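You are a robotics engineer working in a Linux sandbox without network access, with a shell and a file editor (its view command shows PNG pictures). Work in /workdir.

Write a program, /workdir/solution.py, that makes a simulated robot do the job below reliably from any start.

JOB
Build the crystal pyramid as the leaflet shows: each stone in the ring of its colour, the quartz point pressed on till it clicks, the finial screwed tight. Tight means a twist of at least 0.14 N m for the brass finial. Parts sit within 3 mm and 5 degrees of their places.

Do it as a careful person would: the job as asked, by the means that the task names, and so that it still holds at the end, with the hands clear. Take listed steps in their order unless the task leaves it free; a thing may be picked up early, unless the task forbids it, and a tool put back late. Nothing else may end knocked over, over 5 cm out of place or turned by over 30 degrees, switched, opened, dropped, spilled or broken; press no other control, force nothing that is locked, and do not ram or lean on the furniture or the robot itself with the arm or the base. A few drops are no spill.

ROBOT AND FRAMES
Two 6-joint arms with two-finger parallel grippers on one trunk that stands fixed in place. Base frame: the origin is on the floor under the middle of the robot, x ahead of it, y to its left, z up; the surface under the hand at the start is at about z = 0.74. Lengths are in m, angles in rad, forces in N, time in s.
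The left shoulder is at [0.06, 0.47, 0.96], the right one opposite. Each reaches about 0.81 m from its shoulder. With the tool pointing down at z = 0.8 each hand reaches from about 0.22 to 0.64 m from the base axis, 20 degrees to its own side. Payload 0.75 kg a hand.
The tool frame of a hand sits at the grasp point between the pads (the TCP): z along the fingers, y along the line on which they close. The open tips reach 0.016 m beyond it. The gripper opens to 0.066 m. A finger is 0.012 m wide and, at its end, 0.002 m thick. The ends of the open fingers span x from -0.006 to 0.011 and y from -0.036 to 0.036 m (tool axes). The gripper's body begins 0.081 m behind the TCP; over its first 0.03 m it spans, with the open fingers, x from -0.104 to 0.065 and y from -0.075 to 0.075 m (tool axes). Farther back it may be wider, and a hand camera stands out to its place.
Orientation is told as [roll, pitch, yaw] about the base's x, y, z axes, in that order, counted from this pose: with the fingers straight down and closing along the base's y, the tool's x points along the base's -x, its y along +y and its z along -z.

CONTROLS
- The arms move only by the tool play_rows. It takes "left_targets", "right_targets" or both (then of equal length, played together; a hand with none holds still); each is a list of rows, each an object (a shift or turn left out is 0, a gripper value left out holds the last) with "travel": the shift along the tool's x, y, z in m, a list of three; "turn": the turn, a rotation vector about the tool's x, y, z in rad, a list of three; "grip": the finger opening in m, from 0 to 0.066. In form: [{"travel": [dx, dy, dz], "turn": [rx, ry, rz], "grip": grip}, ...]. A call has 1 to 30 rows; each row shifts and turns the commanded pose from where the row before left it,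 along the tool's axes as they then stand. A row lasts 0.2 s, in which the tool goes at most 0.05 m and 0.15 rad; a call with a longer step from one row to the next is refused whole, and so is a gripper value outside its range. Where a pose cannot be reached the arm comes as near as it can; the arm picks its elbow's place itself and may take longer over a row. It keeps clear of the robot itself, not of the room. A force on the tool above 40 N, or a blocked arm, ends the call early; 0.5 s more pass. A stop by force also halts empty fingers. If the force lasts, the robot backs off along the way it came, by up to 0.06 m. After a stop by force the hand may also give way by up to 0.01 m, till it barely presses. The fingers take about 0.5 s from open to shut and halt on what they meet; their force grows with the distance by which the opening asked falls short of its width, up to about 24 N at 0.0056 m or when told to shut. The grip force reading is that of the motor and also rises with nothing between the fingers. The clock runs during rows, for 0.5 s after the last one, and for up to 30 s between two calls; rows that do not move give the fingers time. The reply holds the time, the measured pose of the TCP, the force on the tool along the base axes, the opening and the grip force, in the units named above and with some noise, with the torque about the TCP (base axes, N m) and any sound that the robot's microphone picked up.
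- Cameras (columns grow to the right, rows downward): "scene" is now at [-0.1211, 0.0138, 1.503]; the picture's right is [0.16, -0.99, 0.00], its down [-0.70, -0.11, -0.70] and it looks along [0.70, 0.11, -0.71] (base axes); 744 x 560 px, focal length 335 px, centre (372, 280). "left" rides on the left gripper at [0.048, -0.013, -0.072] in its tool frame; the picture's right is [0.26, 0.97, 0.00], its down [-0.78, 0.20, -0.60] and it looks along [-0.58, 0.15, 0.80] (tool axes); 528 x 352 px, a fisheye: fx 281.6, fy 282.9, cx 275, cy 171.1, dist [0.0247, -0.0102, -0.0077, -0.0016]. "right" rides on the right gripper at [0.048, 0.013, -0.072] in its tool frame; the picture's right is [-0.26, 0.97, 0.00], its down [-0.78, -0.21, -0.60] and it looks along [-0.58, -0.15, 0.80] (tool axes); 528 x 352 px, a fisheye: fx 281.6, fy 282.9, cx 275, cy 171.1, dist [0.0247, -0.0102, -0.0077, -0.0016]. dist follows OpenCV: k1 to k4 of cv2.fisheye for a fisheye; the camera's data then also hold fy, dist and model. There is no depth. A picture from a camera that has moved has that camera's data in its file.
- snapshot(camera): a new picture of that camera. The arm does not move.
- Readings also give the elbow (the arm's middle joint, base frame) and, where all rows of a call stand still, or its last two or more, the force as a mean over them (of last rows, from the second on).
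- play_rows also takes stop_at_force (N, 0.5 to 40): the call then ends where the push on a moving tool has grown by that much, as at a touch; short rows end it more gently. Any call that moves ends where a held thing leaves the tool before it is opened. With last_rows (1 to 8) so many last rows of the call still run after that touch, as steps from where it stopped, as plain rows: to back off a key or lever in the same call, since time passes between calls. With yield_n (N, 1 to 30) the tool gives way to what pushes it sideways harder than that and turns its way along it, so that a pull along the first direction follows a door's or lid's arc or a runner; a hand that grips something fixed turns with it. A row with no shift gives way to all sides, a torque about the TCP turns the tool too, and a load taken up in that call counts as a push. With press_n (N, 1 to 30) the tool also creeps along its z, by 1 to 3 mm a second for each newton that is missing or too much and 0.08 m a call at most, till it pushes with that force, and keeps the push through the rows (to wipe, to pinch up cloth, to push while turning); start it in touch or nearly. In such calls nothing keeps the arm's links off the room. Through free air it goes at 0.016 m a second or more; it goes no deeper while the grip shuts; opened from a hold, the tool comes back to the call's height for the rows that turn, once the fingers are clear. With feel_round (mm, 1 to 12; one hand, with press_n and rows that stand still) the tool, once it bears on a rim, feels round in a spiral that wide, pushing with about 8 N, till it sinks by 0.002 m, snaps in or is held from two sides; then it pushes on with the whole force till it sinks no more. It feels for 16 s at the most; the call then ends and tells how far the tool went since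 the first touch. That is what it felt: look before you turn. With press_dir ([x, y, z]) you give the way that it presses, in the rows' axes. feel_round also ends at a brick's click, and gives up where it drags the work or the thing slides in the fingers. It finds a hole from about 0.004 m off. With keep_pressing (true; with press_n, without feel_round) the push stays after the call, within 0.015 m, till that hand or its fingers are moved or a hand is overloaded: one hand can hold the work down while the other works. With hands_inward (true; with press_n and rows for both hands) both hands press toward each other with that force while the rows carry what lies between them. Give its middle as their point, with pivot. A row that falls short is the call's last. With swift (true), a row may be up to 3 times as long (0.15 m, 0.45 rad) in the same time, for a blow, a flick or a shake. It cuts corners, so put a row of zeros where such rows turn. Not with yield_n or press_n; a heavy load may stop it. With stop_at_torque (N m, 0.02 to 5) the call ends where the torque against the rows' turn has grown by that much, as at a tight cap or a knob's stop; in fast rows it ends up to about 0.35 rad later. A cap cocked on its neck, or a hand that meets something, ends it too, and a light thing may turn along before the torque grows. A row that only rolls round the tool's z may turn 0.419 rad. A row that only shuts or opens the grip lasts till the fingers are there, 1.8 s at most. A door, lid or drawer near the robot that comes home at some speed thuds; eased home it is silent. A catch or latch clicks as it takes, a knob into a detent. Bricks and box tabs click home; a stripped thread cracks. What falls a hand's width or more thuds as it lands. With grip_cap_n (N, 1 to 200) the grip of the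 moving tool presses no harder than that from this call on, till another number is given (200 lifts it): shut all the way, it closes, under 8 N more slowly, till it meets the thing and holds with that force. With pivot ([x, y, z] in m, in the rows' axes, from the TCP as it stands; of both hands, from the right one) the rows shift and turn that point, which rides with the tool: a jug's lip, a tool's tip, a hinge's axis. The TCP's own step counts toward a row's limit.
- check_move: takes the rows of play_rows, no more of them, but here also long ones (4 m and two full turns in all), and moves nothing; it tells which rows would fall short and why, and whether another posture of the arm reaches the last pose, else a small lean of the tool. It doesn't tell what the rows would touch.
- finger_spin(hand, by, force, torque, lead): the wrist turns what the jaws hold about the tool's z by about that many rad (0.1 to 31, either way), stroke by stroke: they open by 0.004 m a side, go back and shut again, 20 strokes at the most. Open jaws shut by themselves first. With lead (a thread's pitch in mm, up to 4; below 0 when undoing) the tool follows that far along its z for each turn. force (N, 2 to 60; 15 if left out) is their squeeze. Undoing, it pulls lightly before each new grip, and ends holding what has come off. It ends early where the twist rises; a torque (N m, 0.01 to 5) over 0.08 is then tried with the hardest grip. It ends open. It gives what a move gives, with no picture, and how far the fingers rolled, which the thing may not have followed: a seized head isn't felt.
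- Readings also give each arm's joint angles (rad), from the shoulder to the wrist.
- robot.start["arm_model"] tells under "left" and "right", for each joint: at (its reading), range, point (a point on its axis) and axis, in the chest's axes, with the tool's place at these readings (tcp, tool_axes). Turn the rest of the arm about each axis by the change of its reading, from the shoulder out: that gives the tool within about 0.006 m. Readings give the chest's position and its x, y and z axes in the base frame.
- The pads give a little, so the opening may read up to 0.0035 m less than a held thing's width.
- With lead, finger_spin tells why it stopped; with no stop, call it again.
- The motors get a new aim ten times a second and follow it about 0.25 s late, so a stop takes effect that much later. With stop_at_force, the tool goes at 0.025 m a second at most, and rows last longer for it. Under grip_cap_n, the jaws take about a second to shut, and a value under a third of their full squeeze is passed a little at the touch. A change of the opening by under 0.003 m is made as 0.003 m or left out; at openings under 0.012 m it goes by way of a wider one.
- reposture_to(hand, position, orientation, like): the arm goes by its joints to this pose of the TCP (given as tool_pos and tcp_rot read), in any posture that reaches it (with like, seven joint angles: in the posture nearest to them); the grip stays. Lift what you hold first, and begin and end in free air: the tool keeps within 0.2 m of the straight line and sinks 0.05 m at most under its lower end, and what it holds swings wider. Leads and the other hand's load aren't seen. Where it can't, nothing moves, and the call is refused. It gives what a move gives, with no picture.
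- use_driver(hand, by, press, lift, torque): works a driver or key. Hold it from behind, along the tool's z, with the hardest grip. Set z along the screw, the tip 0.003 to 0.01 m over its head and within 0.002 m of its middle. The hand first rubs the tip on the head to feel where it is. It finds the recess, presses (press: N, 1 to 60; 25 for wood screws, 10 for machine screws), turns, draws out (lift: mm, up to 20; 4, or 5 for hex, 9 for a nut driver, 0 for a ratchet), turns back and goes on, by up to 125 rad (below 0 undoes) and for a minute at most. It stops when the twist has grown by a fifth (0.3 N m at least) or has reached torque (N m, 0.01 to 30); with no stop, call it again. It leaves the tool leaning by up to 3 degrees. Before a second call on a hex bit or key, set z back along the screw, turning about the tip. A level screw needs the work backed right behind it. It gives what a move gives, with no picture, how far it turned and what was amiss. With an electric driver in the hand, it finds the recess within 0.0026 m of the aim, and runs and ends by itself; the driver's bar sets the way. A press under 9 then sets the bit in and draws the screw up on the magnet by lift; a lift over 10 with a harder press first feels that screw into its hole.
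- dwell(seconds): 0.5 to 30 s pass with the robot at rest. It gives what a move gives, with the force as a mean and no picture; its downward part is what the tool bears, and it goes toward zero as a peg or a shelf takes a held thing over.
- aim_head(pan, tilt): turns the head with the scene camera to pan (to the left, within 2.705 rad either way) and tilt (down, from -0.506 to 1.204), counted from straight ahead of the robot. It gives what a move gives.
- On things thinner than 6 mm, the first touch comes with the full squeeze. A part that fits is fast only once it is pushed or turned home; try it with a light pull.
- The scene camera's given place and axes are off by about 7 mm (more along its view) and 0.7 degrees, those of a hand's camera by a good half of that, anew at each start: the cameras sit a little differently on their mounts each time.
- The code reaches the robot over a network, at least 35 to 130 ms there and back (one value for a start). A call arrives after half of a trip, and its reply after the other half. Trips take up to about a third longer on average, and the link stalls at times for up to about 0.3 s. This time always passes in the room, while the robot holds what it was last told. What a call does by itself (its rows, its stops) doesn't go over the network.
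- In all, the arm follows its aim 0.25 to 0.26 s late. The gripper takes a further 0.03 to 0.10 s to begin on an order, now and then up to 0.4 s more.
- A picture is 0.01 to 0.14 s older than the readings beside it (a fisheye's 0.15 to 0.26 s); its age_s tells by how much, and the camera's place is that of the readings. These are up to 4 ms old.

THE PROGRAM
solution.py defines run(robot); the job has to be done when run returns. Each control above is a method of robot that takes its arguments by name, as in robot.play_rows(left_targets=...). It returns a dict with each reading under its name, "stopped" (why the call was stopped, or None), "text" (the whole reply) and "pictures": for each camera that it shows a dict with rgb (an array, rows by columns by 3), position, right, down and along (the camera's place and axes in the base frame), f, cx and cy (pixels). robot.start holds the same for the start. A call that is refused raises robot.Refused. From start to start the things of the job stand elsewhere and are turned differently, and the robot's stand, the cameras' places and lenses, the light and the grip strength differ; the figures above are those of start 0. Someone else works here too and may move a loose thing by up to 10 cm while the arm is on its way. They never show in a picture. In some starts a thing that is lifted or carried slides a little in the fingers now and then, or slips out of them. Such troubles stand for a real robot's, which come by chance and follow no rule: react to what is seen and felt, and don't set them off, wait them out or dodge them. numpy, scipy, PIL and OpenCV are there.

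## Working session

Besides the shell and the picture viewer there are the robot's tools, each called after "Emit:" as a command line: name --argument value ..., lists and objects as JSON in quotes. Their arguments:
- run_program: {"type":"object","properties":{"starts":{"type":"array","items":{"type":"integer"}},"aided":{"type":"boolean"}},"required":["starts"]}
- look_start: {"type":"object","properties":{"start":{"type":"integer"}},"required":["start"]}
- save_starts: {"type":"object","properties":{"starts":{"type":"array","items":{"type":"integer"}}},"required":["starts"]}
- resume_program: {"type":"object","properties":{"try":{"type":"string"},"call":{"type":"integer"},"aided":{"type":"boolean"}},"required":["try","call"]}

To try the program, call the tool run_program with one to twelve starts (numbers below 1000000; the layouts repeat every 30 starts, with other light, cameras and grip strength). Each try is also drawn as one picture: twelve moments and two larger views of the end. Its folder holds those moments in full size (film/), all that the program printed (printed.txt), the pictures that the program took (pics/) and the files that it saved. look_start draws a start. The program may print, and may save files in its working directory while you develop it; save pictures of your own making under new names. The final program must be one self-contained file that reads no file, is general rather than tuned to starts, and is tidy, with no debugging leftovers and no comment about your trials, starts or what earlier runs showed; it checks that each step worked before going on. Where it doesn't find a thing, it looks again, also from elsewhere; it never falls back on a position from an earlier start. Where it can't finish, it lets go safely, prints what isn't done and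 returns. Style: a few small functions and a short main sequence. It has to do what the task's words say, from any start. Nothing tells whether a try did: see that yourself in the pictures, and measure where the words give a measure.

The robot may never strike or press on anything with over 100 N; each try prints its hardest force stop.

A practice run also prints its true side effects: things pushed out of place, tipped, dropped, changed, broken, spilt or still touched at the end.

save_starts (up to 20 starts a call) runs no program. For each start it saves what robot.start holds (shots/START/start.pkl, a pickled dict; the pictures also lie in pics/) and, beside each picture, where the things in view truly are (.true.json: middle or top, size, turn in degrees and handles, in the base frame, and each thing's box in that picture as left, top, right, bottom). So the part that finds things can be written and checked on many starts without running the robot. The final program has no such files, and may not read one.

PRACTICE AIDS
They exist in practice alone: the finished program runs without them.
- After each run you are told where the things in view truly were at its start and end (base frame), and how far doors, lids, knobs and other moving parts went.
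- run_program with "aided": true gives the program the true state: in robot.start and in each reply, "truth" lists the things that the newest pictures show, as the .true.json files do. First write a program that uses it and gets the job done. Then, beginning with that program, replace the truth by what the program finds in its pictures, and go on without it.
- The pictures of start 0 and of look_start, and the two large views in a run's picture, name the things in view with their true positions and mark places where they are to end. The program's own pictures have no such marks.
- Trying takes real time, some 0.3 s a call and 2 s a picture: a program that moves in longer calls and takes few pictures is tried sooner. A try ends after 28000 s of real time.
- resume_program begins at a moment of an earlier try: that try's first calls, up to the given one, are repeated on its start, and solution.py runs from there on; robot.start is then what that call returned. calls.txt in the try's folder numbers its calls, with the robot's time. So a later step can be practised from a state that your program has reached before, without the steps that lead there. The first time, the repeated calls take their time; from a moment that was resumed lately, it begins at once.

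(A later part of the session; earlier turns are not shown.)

```bash
cd /workdir; cat dev/ba_plinth.py; cat dev/ba_finger.py; cat dev/mont.py dev/top.py dev/truth.py
```

```text
import sys; sys.path.insert(0,'/workdir/dev')
from vis0 import *; from kin import readlog
from truth import truth
def model(G):
    half,co,inn,rd,ro,ri,rh,rc,zr=G
    P=[];T=[];K=[]
    def circ(x,y,r,n,k,z=0):
        a=np.arange(n)*2*np.pi/n+0.1
        P.append(np.c_[x+r*np.cos(a),y+r*np.sin(a),np.full(n,z)]);T.append(np.c_[-np.sin(a),np.cos(a),0*a]);K.append(np.full(n,k))
    circ(0,0,rc,16,0)
    for i in range(4):
        c,s=[(1,0),(0,1),(-1,0),(0,-1)][i]
        circ(co*(c-s),co*(c+s),rh,16,1);circ(inn*(c-s),inn*(c+s),rh,16,2);circ(rd*c,rd*s,ro,24,3,zr);circ(rd*c,rd*s,ri,20,4,zr)
        u=np.linspace(-.95,.95,24)*half
        P.append(np.c_[half*c-u*s,half*s+u*c,0*u]);T.append(np.tile([-s,c,0.],(24,1)));K.append(np.full(24,5))
    return np.concatenate(P),np.concatenate(T),np.concatenate(K)
def fingermask(rgb):
    g=cv2.GaussianBlur(rgb,(0,0),1.5).astype(float); ch=(g.max(2)-g.min(2))/(g.max(2)+10)
    m=((g.max(2)<75)&(ch<0.3)|(g.max(2)<35)).astype('u1'); m=cv2.morphologyEx(m,cv2.MORPH_OPEN,np.ones((3,3)))
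    n,l,st,_=cv2.connectedComponentsWithStats(m)
    m=np.isin(l,[i for i in range(1,n) if st[i,4]>3000]).astype('u1')
    return cv2.dilate(m,np.ones((13,13)))
def edges(img,uv,nr,rad):
    s=np.arange(-rad-1,rad+1.01,0.5)
    pr=sample(img,uv[:,None]+nr[:,None]*s[None,:,None])
    g=np.linalg.norm(pr[:,2:]-pr[:,:-2],axis=2); s=s[1:-1]
    w=g*np.exp(-0.5*(s/(rad*0.9))**2); w[:,1:-1]*=(g[:,1:-1]>=g[:,2:])&(g[:,1:-1]>=g[:,:-2]); w[:,0]=w[:,-1]=0
    k=np.clip(w.argmax(1),1,len(s)-2); i=np.arange(len(k)); a,b,c=g[i,k-1],g[i,k],g[i,k+1]
    return s[k]+0.25*(a-c)/np.minimum(a-2*b+c,-1e-6),b*(w.max(1)>0)
def fit(p,G,t,R):
    L=Lens(p); img=cv2.GaussianBlur(p['rgb'].astype('f4'),(0,0),0.7); fm=fingermask(p['rgb']); P,T,K=model(G)
    def proj(t,R):
        X=(P-t)@R; uv=L.project(X); d=L.project(X+1e-4*T@R)-uv; d/=np.linalg.norm(d,axis=1)[:,None]
        ok=(uv>6).all(1)&(uv<[521,345]).all(1); ok[ok]=fm[uv[ok,1].astype(int),uv[ok,0].astype(int)]==0
        return X,uv,np.c_[d[:,1],-d[:,0]],ok
    # coarse
    gx=cv2.Sobel(img,-1,1,0)/8; gy=cv2.Sobel(img,-1,0,1)/8
    ch=[cv2.GaussianBlur(cv2.dilate(np.minimum(np.linalg.norm(gx*np.cos(a)+gy*np.sin(a),axis=2),12)*(fm==0),np.ones((3,3))),(0,0),1.5).astype('f4') for a in np.arange(8)*np.pi/8]
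    W=45; ch=[np.pad(c,W) for c in ch]; best=(0,)
    for roll in np.arange(-.06,.061,.02):
        R1=R@rotv([0,0,roll]); X,uv,nr,ok=proj(t,R1); S=0
        for (u,v),k in zip(np.round(uv[ok]).astype(int),np.round(np.arctan2(nr[ok,1],nr[ok,0])*8/np.pi).astype(int)%8): S=S+ch[k][v:v+2*W+1,u:u+2*W+1]
        j=np.unravel_index(S.argmax(),S.shape)
        if S.max()/ok.sum()>best[0]: best=(S.max()/ok.sum(),R1,uv[ok].mean(0),np.array([j[1]-W,j[0]-W]))
    _,R,m,d=best; R=R@rotv(np.cross(L.ray(m+d),L.ray(m)))
    for rad in [7,7,5,4,3,2,2]:
        X,uv,nr,ok=proj(t,R); d,g=edges(img,uv,nr,rad); ok&=g>6
        J=np.stack([((L.project(X+1e-5*e)-uv)*nr).sum(1)/1e-5 for e in np.eye(3)],1); J=np.c_[-J,np.cross(J,X)]
        x=np.zeros(6)
        for _ in range(5):
            r=d-J@x; w=ok/(1+(r/(0.15*rad))**2); x=np.linalg.solve(J.T@(J*w[:,None])+np.diag([1e3]*3+[1e2]*3),J.T@(w*d))
        t=t+R@x[:3]; R=R@rotv(x[3:])
    JG=[]
    for i in range(len(G)):
        G2=np.array(G);G2[i]+=1e-5; JG.append(((L.project((model(G2)[0]-t)@R)-L.project((P-t)@R))*nr).sum(1)/1e-5)
    return t,R,dict(J=J,JG=np.array(JG).T,r=r,w=w,ok=ok,K=K,uv=uv+nr*d[:,None],H=J.T@(J*w[:,None]))
if __name__=='__main__':
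    G=np.array([.0919,.072,.04,.06,.01554,.01065,.00614,.00614,0.0002]); D=[]
    for d in sorted(glob.glob('runs/006_*')):
        pl=[t for t in truth(int(d.split('start')[1])) if 'plinth' in t['name']][0]
        c=np.array(pl['centre'][:2]+[.766]); Rp=rotv([0,0,np.radians(pl['yaw'])])
        log=readlog(d); fs=sorted(f for f in glob.glob(d+'/pics/*.png') if 'scene' not in f and '/000_' not in f); k=0
        for n,name,kw,o in log:
            if name=='play_rows': last=o
            if name=='snapshot' and kw['camera']!='scene':
                p=loadpic(fs[k]); t,R=campose(p); D.append(dict(f=fs[k],run=d,side=kw['camera'],o=last,p=p,c=c,Rp=Rp,t=Rp.T@(t-c),R=Rp.T@R)); k+=1
    for it in range(2):
        A=np.zeros((9,9));b=np.zeros(9)
        for e in D:
            e['t'],e['R'],I=fit(e['p'],G,e['t'],e['R']); e['I']=I; e['q']=np.mean(np.abs(I['r'][I['ok']])<0.7)
            if e['q']<0.75: continue
            w=I['w'][:,None]; Z=I['JG']-I['J']@np.linalg.solve(I['H'],I['J'].T@(w*I['JG'])); A+=Z.T@(w*Z); b+=Z.T@(I['w']*I['r'])
        A[1,1]+=1e16; G=G+np.linalg.solve(A,b); print(np.round(G*1e3,2),np.round(np.percentile([e['q'] for e in D],[0,5,10,50]),2),np.median([np.median(np.abs(e['I']['r'][e['I']['ok']])) for e in D]))
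    for k in range(6): print(k,np.median(np.concatenate([e['I']['r'][e['I']['ok']&(e['I']['K']==k)] for e in D])),np.median(np.abs(np.concatenate([e['I']['r'][e['I']['ok']&(e['I']['K']==k)] for e in D]))))
    for e in D: e['p'].pop('rgb')
    pickle.dump(D,open('dev/ba.pkl','wb'))
import sys; sys.path.insert(0,'/workdir/dev')
from vis0 import *; from kin import readlog, rmat
from scipy.optimize import least_squares
np.set_printoptions(precision=2,suppress=True,linewidth=200)
rv=lambda R:cv2.Rodrigues(R)[0].ravel()
def edges(img,uv,nr,rad):
    s=np.arange(-rad-1,rad+1.01,0.5)
    pr=sample(img,uv[:,None]+nr[:,None]*s[None,:,None])
    g=(pr[:,2:]-pr[:,:-2]); s=s[1:-1]
    w=g/(pr[:,:-2]+10)*np.exp(-0.5*(s/(rad*1.5))**2); w[:,1:-1]*=(g[:,1:-1]>=g[:,2:])&(g[:,1:-1]>=g[:,:-2]); w[:,0]=w[:,-1]=0
    k=np.clip(w.argmax(1),1,len(s)-2); i=np.arange(len(k)); a,b,c=g[i,k-1],g[i,k],g[i,k+1]
    return s[k]+0.25*(a-c)/np.minimum(a-2*b+c,-1e-6),w.max(1)
D=[];Rs={1:[],-1:[]}
for s in range(30):
    o=pickle.load(open(f'shots/{s}/start.pkl','rb'))
    for side,m in(('left',1),('right',-1)):
        p=o['pictures'][side]; D.append(dict(p=p,m=m,w=o[side+'_width'],key=(s,m))); Rs[m].append(rmat(o[side+'_tcp_rot']).T@campose(p)[1])
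RM={m:Rot.from_matrix(Rs[m]).mean().as_matrix() for m in Rs}; print(np.round(RM[1].T,4).tolist(),np.round(RM[-1].T,4).tolist(), np.round([rv(RM[1]),rv(RM[-1])],4).tolist())
for s in (21,3):
    d=f'runs/007_start{s}'; fs=sorted(glob.glob(d+'/pics/*t.png'))[2:14]; k=0
    for n,name,kw,o in readlog(d):
        if name=='play_rows': last=o
        if name=='snapshot' and k<12:
            side=kw['camera']; m=1 if side=='left' else -1
            if last[side+'_width']>0.005: D.append(dict(p=loadpic(fs[k]),m=m,w=last[side+'_width'],key=(s,m)))
            k+=1
for e in D: e['img']=cv2.GaussianBlur(((e['p']['rgb'].astype('f4')/128)**2.2*128).mean(2),(0,0),0.7); e['L']=Lens(e['p'])
print([e['w'] for e in D[60:65]])
keys=sorted({e['key'] for e in D}); X={k:np.zeros(6) for k in keys}
def cam(m,x): return np.array([.0483,-.0128*m,-.0724])+x[:3],RM[m]@rotv(x[3:])
# hand picked points, start 21 left
L=D[0]['L']; t,R=cam(1,np.zeros(6))
def tri(obs):
    A=[];b=[]
    for uv,w,sg in obs:
        r=R@L.ray(np.array(uv)/1.6); M=np.eye(3)-np.outer(r,r); A.append(M@np.diag([1,sg,1])); b.append(M@(t-[0,sg*w/2,0]))
    return np.linalg.lstsq(np.concatenate(A),np.concatenate(b),rcond=None)[0]
A=tri([((290,157),.066,-1),((578,225),.066,1),((390,178),.022,-1),((490,202),.022,1)]); B=tri([((290,196),.066,-1),((562,258),.066,1),((477,237),.022,1)])
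print(A*1e3,B*1e3)
def onplane(uv,obs2):
    r=R@L.ray(np.array(uv)/1.6); (u1,u2,w,sg)=obs2; n=np.cross(R@L.ray(np.array(u1)/1.6),R@L.ray(np.array(u2)/1.6)); n=n*[1,sg,1]; c=t*[1,sg,1]-[0,w/2,0]; o=t-[0,.033,0]
    return o+r*((c-o)@n)/(r@n)
C=onplane((597,520),((290,196),(153,535),.066,-1)); E=onplane((770,357),((290,157),(30,218),.066,-1)); print(C*1e3,E*1e3)
G=np.r_[A,A+[0,.001,0],B,C,E]
def pts(G,w,m):
    A,A2,B,C,E=G.reshape(5,3); P=[];T=[];K=[]
    for sg in (1,-1):
        for k,(a,b,n,lo) in enumerate(((B,C,20,.06),(A,B,6,.2),(E,A2,20,.06))):
            if k<2 and sg*m<0 and w<0.045: continue
            u=np.linspace(lo,1-lo,n)[:,None]; P.append((a+u*(b-a)+[0,w/2,0])*[1,sg,1]); T.append(np.tile((b-a)*[1,sg,1]*sg,(n,1))); K+= [k]*n
    return np.concatenate(P),np.concatenate(T),np.array(K)
def proj(e,G,x):
    P,T,K=pts(G,e['w'],e['m']); t,R=cam(e['m'],x); uv=e['L'].project((P-t)@R); d=e['L'].project((P+1e-3*T-t)@R)-uv; d/=np.linalg.norm(d,axis=1)[:,None]
    return uv,np.c_[-d[:,1],d[:,0]],K
G0=G.copy()
for it,rad in enumerate([45,30,20,12,8,5,3,2,2,2]):
    n=15+6*len(keys); H=np.zeros((n,n)); b=np.zeros(n); RR=[]
    for e in D:
        x=X[e['key']]; uv,nr,K=proj(e,G,x); d,g=edges(e['img'],uv,nr,rad); ok=(g>0.25)&(uv>3).all(1)&(uv<[524,348]).all(1)
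        J=np.zeros((len(uv),n)); j=15+6*keys.index(e['key'])
        for i in range(6): J[:,j+i]=((proj(e,G,x+1e-6*np.eye(6)[i])[0]-uv)*nr).sum(1)/1e-6
        if it>2:
          for i in range(15): J[:,i]=((proj(e,G+1e-6*np.eye(15)[i],x)[0]-uv)*nr).sum(1)/1e-6
        w=ok/(1+(d/(0.3*rad))**2)/(0.15*rad)**2; H+=J.T@(J*w[:,None]); b+=J.T@(w*d); RR.append(np.c_[d,K][ok]); e['res']=np.median(np.abs(d[ok])),ok.mean()
    pr=np.r_[np.full(15,1/.003**2),np.tile([1/.004**2]*3+[1/.005**2]*3,len(keys))]; x0=np.r_[G-G0,np.concatenate([X[k] for k in keys])]
    dx=np.linalg.solve(H+np.diag(pr),b-pr*x0); G=G+dx[:15]
    for i,k in enumerate(keys): X[k]=X[k]+dx[15+6*i:21+6*i]
    RR=np.concatenate(RR); print(rad,[round(np.median(np.abs(RR[RR[:,1]==k,0])),2) for k in range(3)],len(RR))
print(G.reshape(5,3)*1e3); Z=np.array([X[k] for k in keys]); print('mean',Z.mean(0)*1e3,'sd',Z.std(0)*1e3,'max',np.abs(Z).max(0)*1e3)
print([(e['key'],np.round(e['res'],2)) for e in D if e['res'][0]>0.3 or e['res'][1]<0.6])
for k in [(22,1),(22,-1),(25,1),(25,-1),(7,1),(7,-1)]: print(k,X[k]*1e3)
print(np.array([e['res'][0] for e in D[60:]]))
pickle.dump((G,X,RM),open('dev/finger.pkl','wb'))
import sys,cv2,numpy as np
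def mont(files,out,cols=2,scale=1.5,rot=False):
    ims=[]
    for f in files:
        im=cv2.imread(f) if isinstance(f,str) else f
        if rot: im=cv2.rotate(im,cv2.ROTATE_180)
        im=cv2.resize(im,None,fx=scale,fy=scale,interpolation=cv2.INTER_CUBIC)
        if isinstance(f,str): cv2.putText(im,f.split('/')[-1][:-4],(4,14),0,0.5,(0,255,255),1)
        ims.append(im)
    h=max(i.shape[0] for i in ims); w=max(i.shape[1] for i in ims)
    rows=(len(ims)+cols-1)//cols
    M=np.zeros((rows*h,cols*w,3),np.uint8)
    for k,im in enumerate(ims): M[k//cols*h:k//cols*h+im.shape[0],k%cols*w:k%cols*w+im.shape[1]]=im
    cv2.imwrite(out,M)
if __name__=='__main__':
    mont(sys.argv[5:],sys.argv[1],int(sys.argv[2]),float(sys.argv[3]),sys.argv[4]=='r')
import pickle,cv2,numpy as np,sys
sys.path.insert(0,'dev')
from mont import mont
def top(p,z=0.745,res=0.002):
    xs=np.arange(0.85,0.12,-res); ys=np.arange(0.65,-0.6,-res)
    X,Y=np.meshgrid(xs,ys,indexing='ij')
    P=np.stack([X,Y,np.full_like(X,z)],-1)-p['position']
    d=P@p['along']; u=p['cx']+p['f']*(P@p['right'])/d; v=p['cy']+p['f']*(P@p['down'])/d
    return cv2.remap(p['rgb'][...,::-1],u.astype('f4'),v.astype('f4'),cv2.INTER_CUBIC)
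if __name__=='__main__':
  for g in range(3):
    ims=[]
    for s in range(g*12,min(30,g*12+12)):
        p=pickle.load(open(f'shots/{s}/start.pkl','rb'))['pictures']['scene']
        im=top(p); cv2.putText(im,str(s),(5,20),0,0.7,(0,0,255),2); ims.append(im)
    mont(ims,f'/tmp/top{g}.png',3,1)
import json,glob
def truth(s):
    d={}
    for f in glob.glob(f'/workdir/shots/{s%30}/pics/*.true.json'):
        for t in json.load(open(f))['things']:
            d[(t['name'],tuple(t['centre']))]=t
    return list(d.values())
```

View /workdir/start0/pics/000_scene.png

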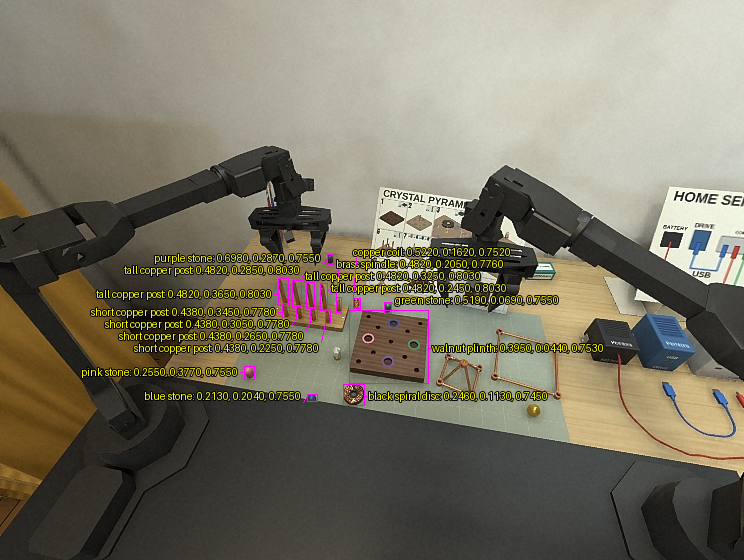

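```bash
cd /workdir; ls runs/007_start21/pics | grep png | tr '\n' ' '; echo; ls runs/004_start0/pics | grep png | tr '\n' ' '; python3 dev/top.py; cat shots/0/pics/000_scene.true.json | head -c 1500
```

```text
000_left.png 000_right.png 000_scene.png 006_left.png 008_left.png 010_left.png 013_left.png 015_left.png 017_left.png 024_right.png 026_right.png 028_right.png 031_right.png 033_right.png 035_right.png 040_right.png 043_right.png 045_right.png 048_right.png 051_right.png 053_right.png 056_right.png 058_right.png 062_right.png 064_right.png 066_right.png 069_right.png 072_right.png 074_right.png 077_right.png 079_right.png 083_right.png 088_left.png 090_left.png 092_left.png 095_left.png 098_left.png 100_left.png 103_left.png 105_left.png 109_left.png 111_left.png 114_left.png 116_left.png 118_left.png 121_left.png 123_left.png 125_left.png 127_left.png 130_left.png 143_right.png 
000_left.png 000_right.png 000_scene.png 003_scene.png 005_right.png 007_right.png 010_right.png 012_right.png 014_right.png 016_right.png 019_right.png 021_right.png 023_right.png 025_right.png 028_right.png 030_left.png 032_left.png 035_left.png 037_left.png {"time_s": 0.0, "things": [{"name": "walnut plinth", "centre": [0.395, 0.044, 0.753], "size": [0.184, 0.184, 0.026], "yaw": -90.0, "tilt": 0, "foot_top_z": [0.74, 0.766], "box": [349, 310, 428, 383]}, {"name": "tall copper post", "centre": [0.482, 0.365, 0.803], "size": [0.012, 0.012, 0.113], "yaw": -90.0, "tilt": 0, "foot_top_z": [0.746, 0.859], "box": [278, 278, 288, 305]}, {"name": "tall copper post", "centre": [0.482, 0.325, 0.803], "size": [0.012, 0.012, 0.113], "yaw": -90.0, "tilt": 0, "foot_top_z": [0.746, 0.859], "box": [292, 280, 301, 306]}, {"name": "tall copper post", "centre": [0.482, 0.285, 0.803], "size": [0.012, 0.012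, 0.113], "yaw": -90.0, "tilt": 0, "foot_top_z": [0.746, 0.859], "box": [306, 282, 314, 308]}, {"name": "tall copper post", "centre": [0.482, 0.245, 0.803], "size": [0.012, 0.012, 0.113], "yaw": -90.0, "tilt": 0, "foot_top_z": [0.746, 0.859], "box": [320, 283, 327, 310]}, {"name": "short copper post", "centre": [0.438, 0.345, 0.778], "size": [0.012, 0.012, 0.063], "yaw": -90.0, "tilt": 0, "foot_top_z": [0.746, 0.809], "box": [282, 303, 289, 317]}, {"name": "short copper post", "centre": [0.438, 0.305, 0.778], "size": [0.012, 0.012, 0.063], "yaw": -90.0, "tilt": 0, "foot_top_z": [0.746, 0.809], "box": [296, 305, 303, 319]}, {"name": "short copper post", "centre": [0.438, 0.265, 0.778], "size": [0.012, 0.012, 0.063], "yaw": -90.0, "tilt": 0, "foot_top_z": [0.746, 0.809], "box": [310, 307, 317, 321]}, {"name": "short copper post", "centre": [0.438, 0.
```

View /tmp/top0.png

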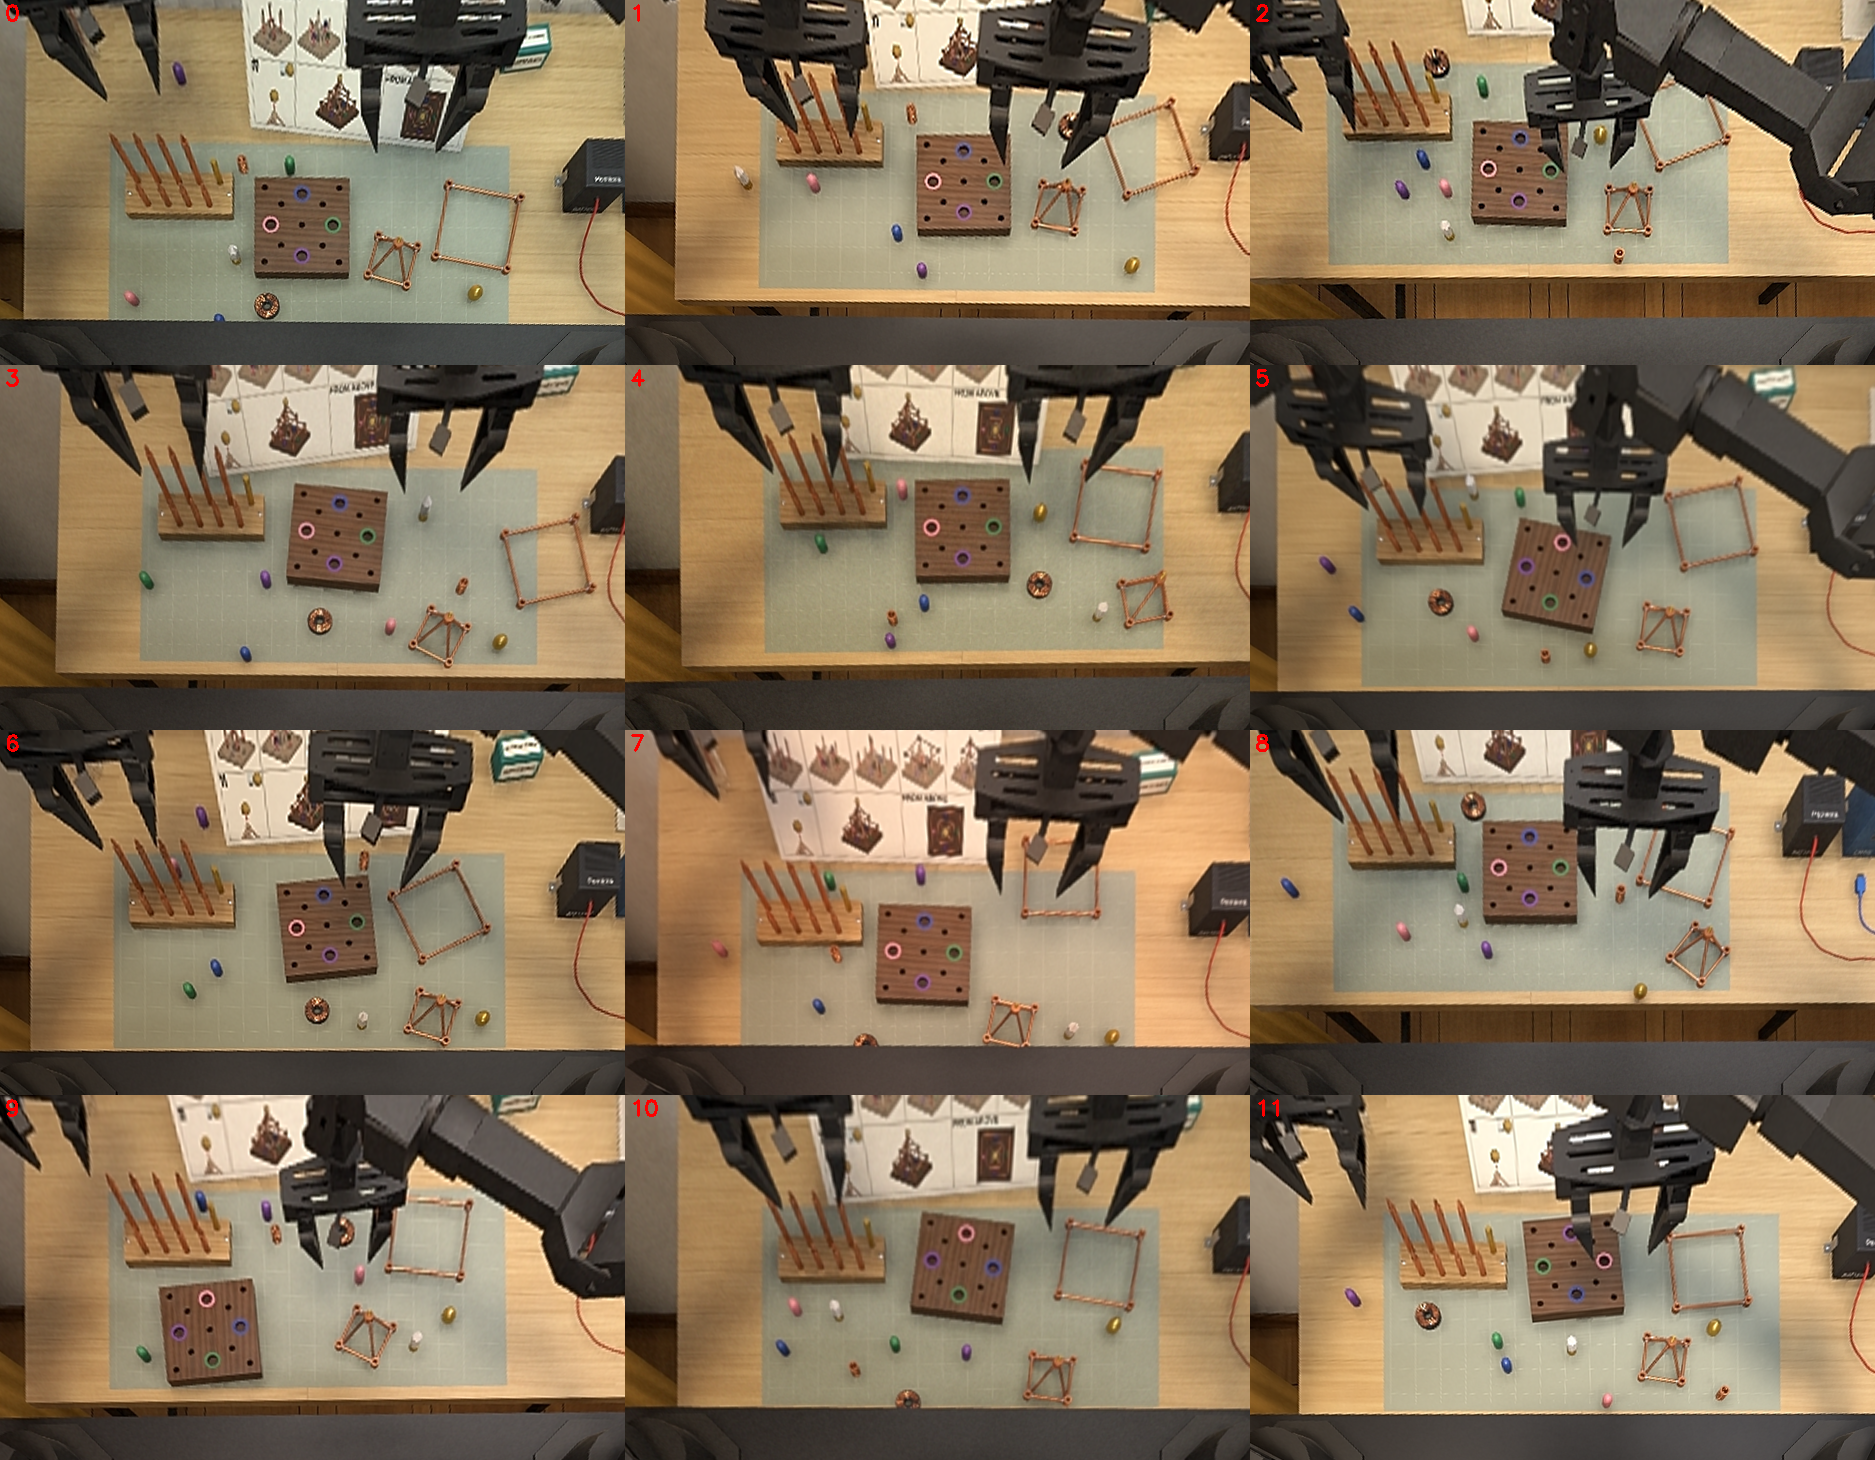

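```bash
cd /workdir; P=runs/007_start21/pics; python3 dev/mont.py /tmp/a.png 3 1.2 r $P/0{40,43,45,48,51,53,56,58,62,64,66,69}_right.png; python3 dev/mont.py /tmp/b.png 3 1.2 r $P/0{72,74,77,79}_right.png $P/{088,090,092,095,098,100,103,105}_left.png;  python3 dev/mont.py /tmp/c.png 3 1.2 r $P/{109,111,114,116,118,121,123,125,127}_left.png
```

```text
(no output)
```

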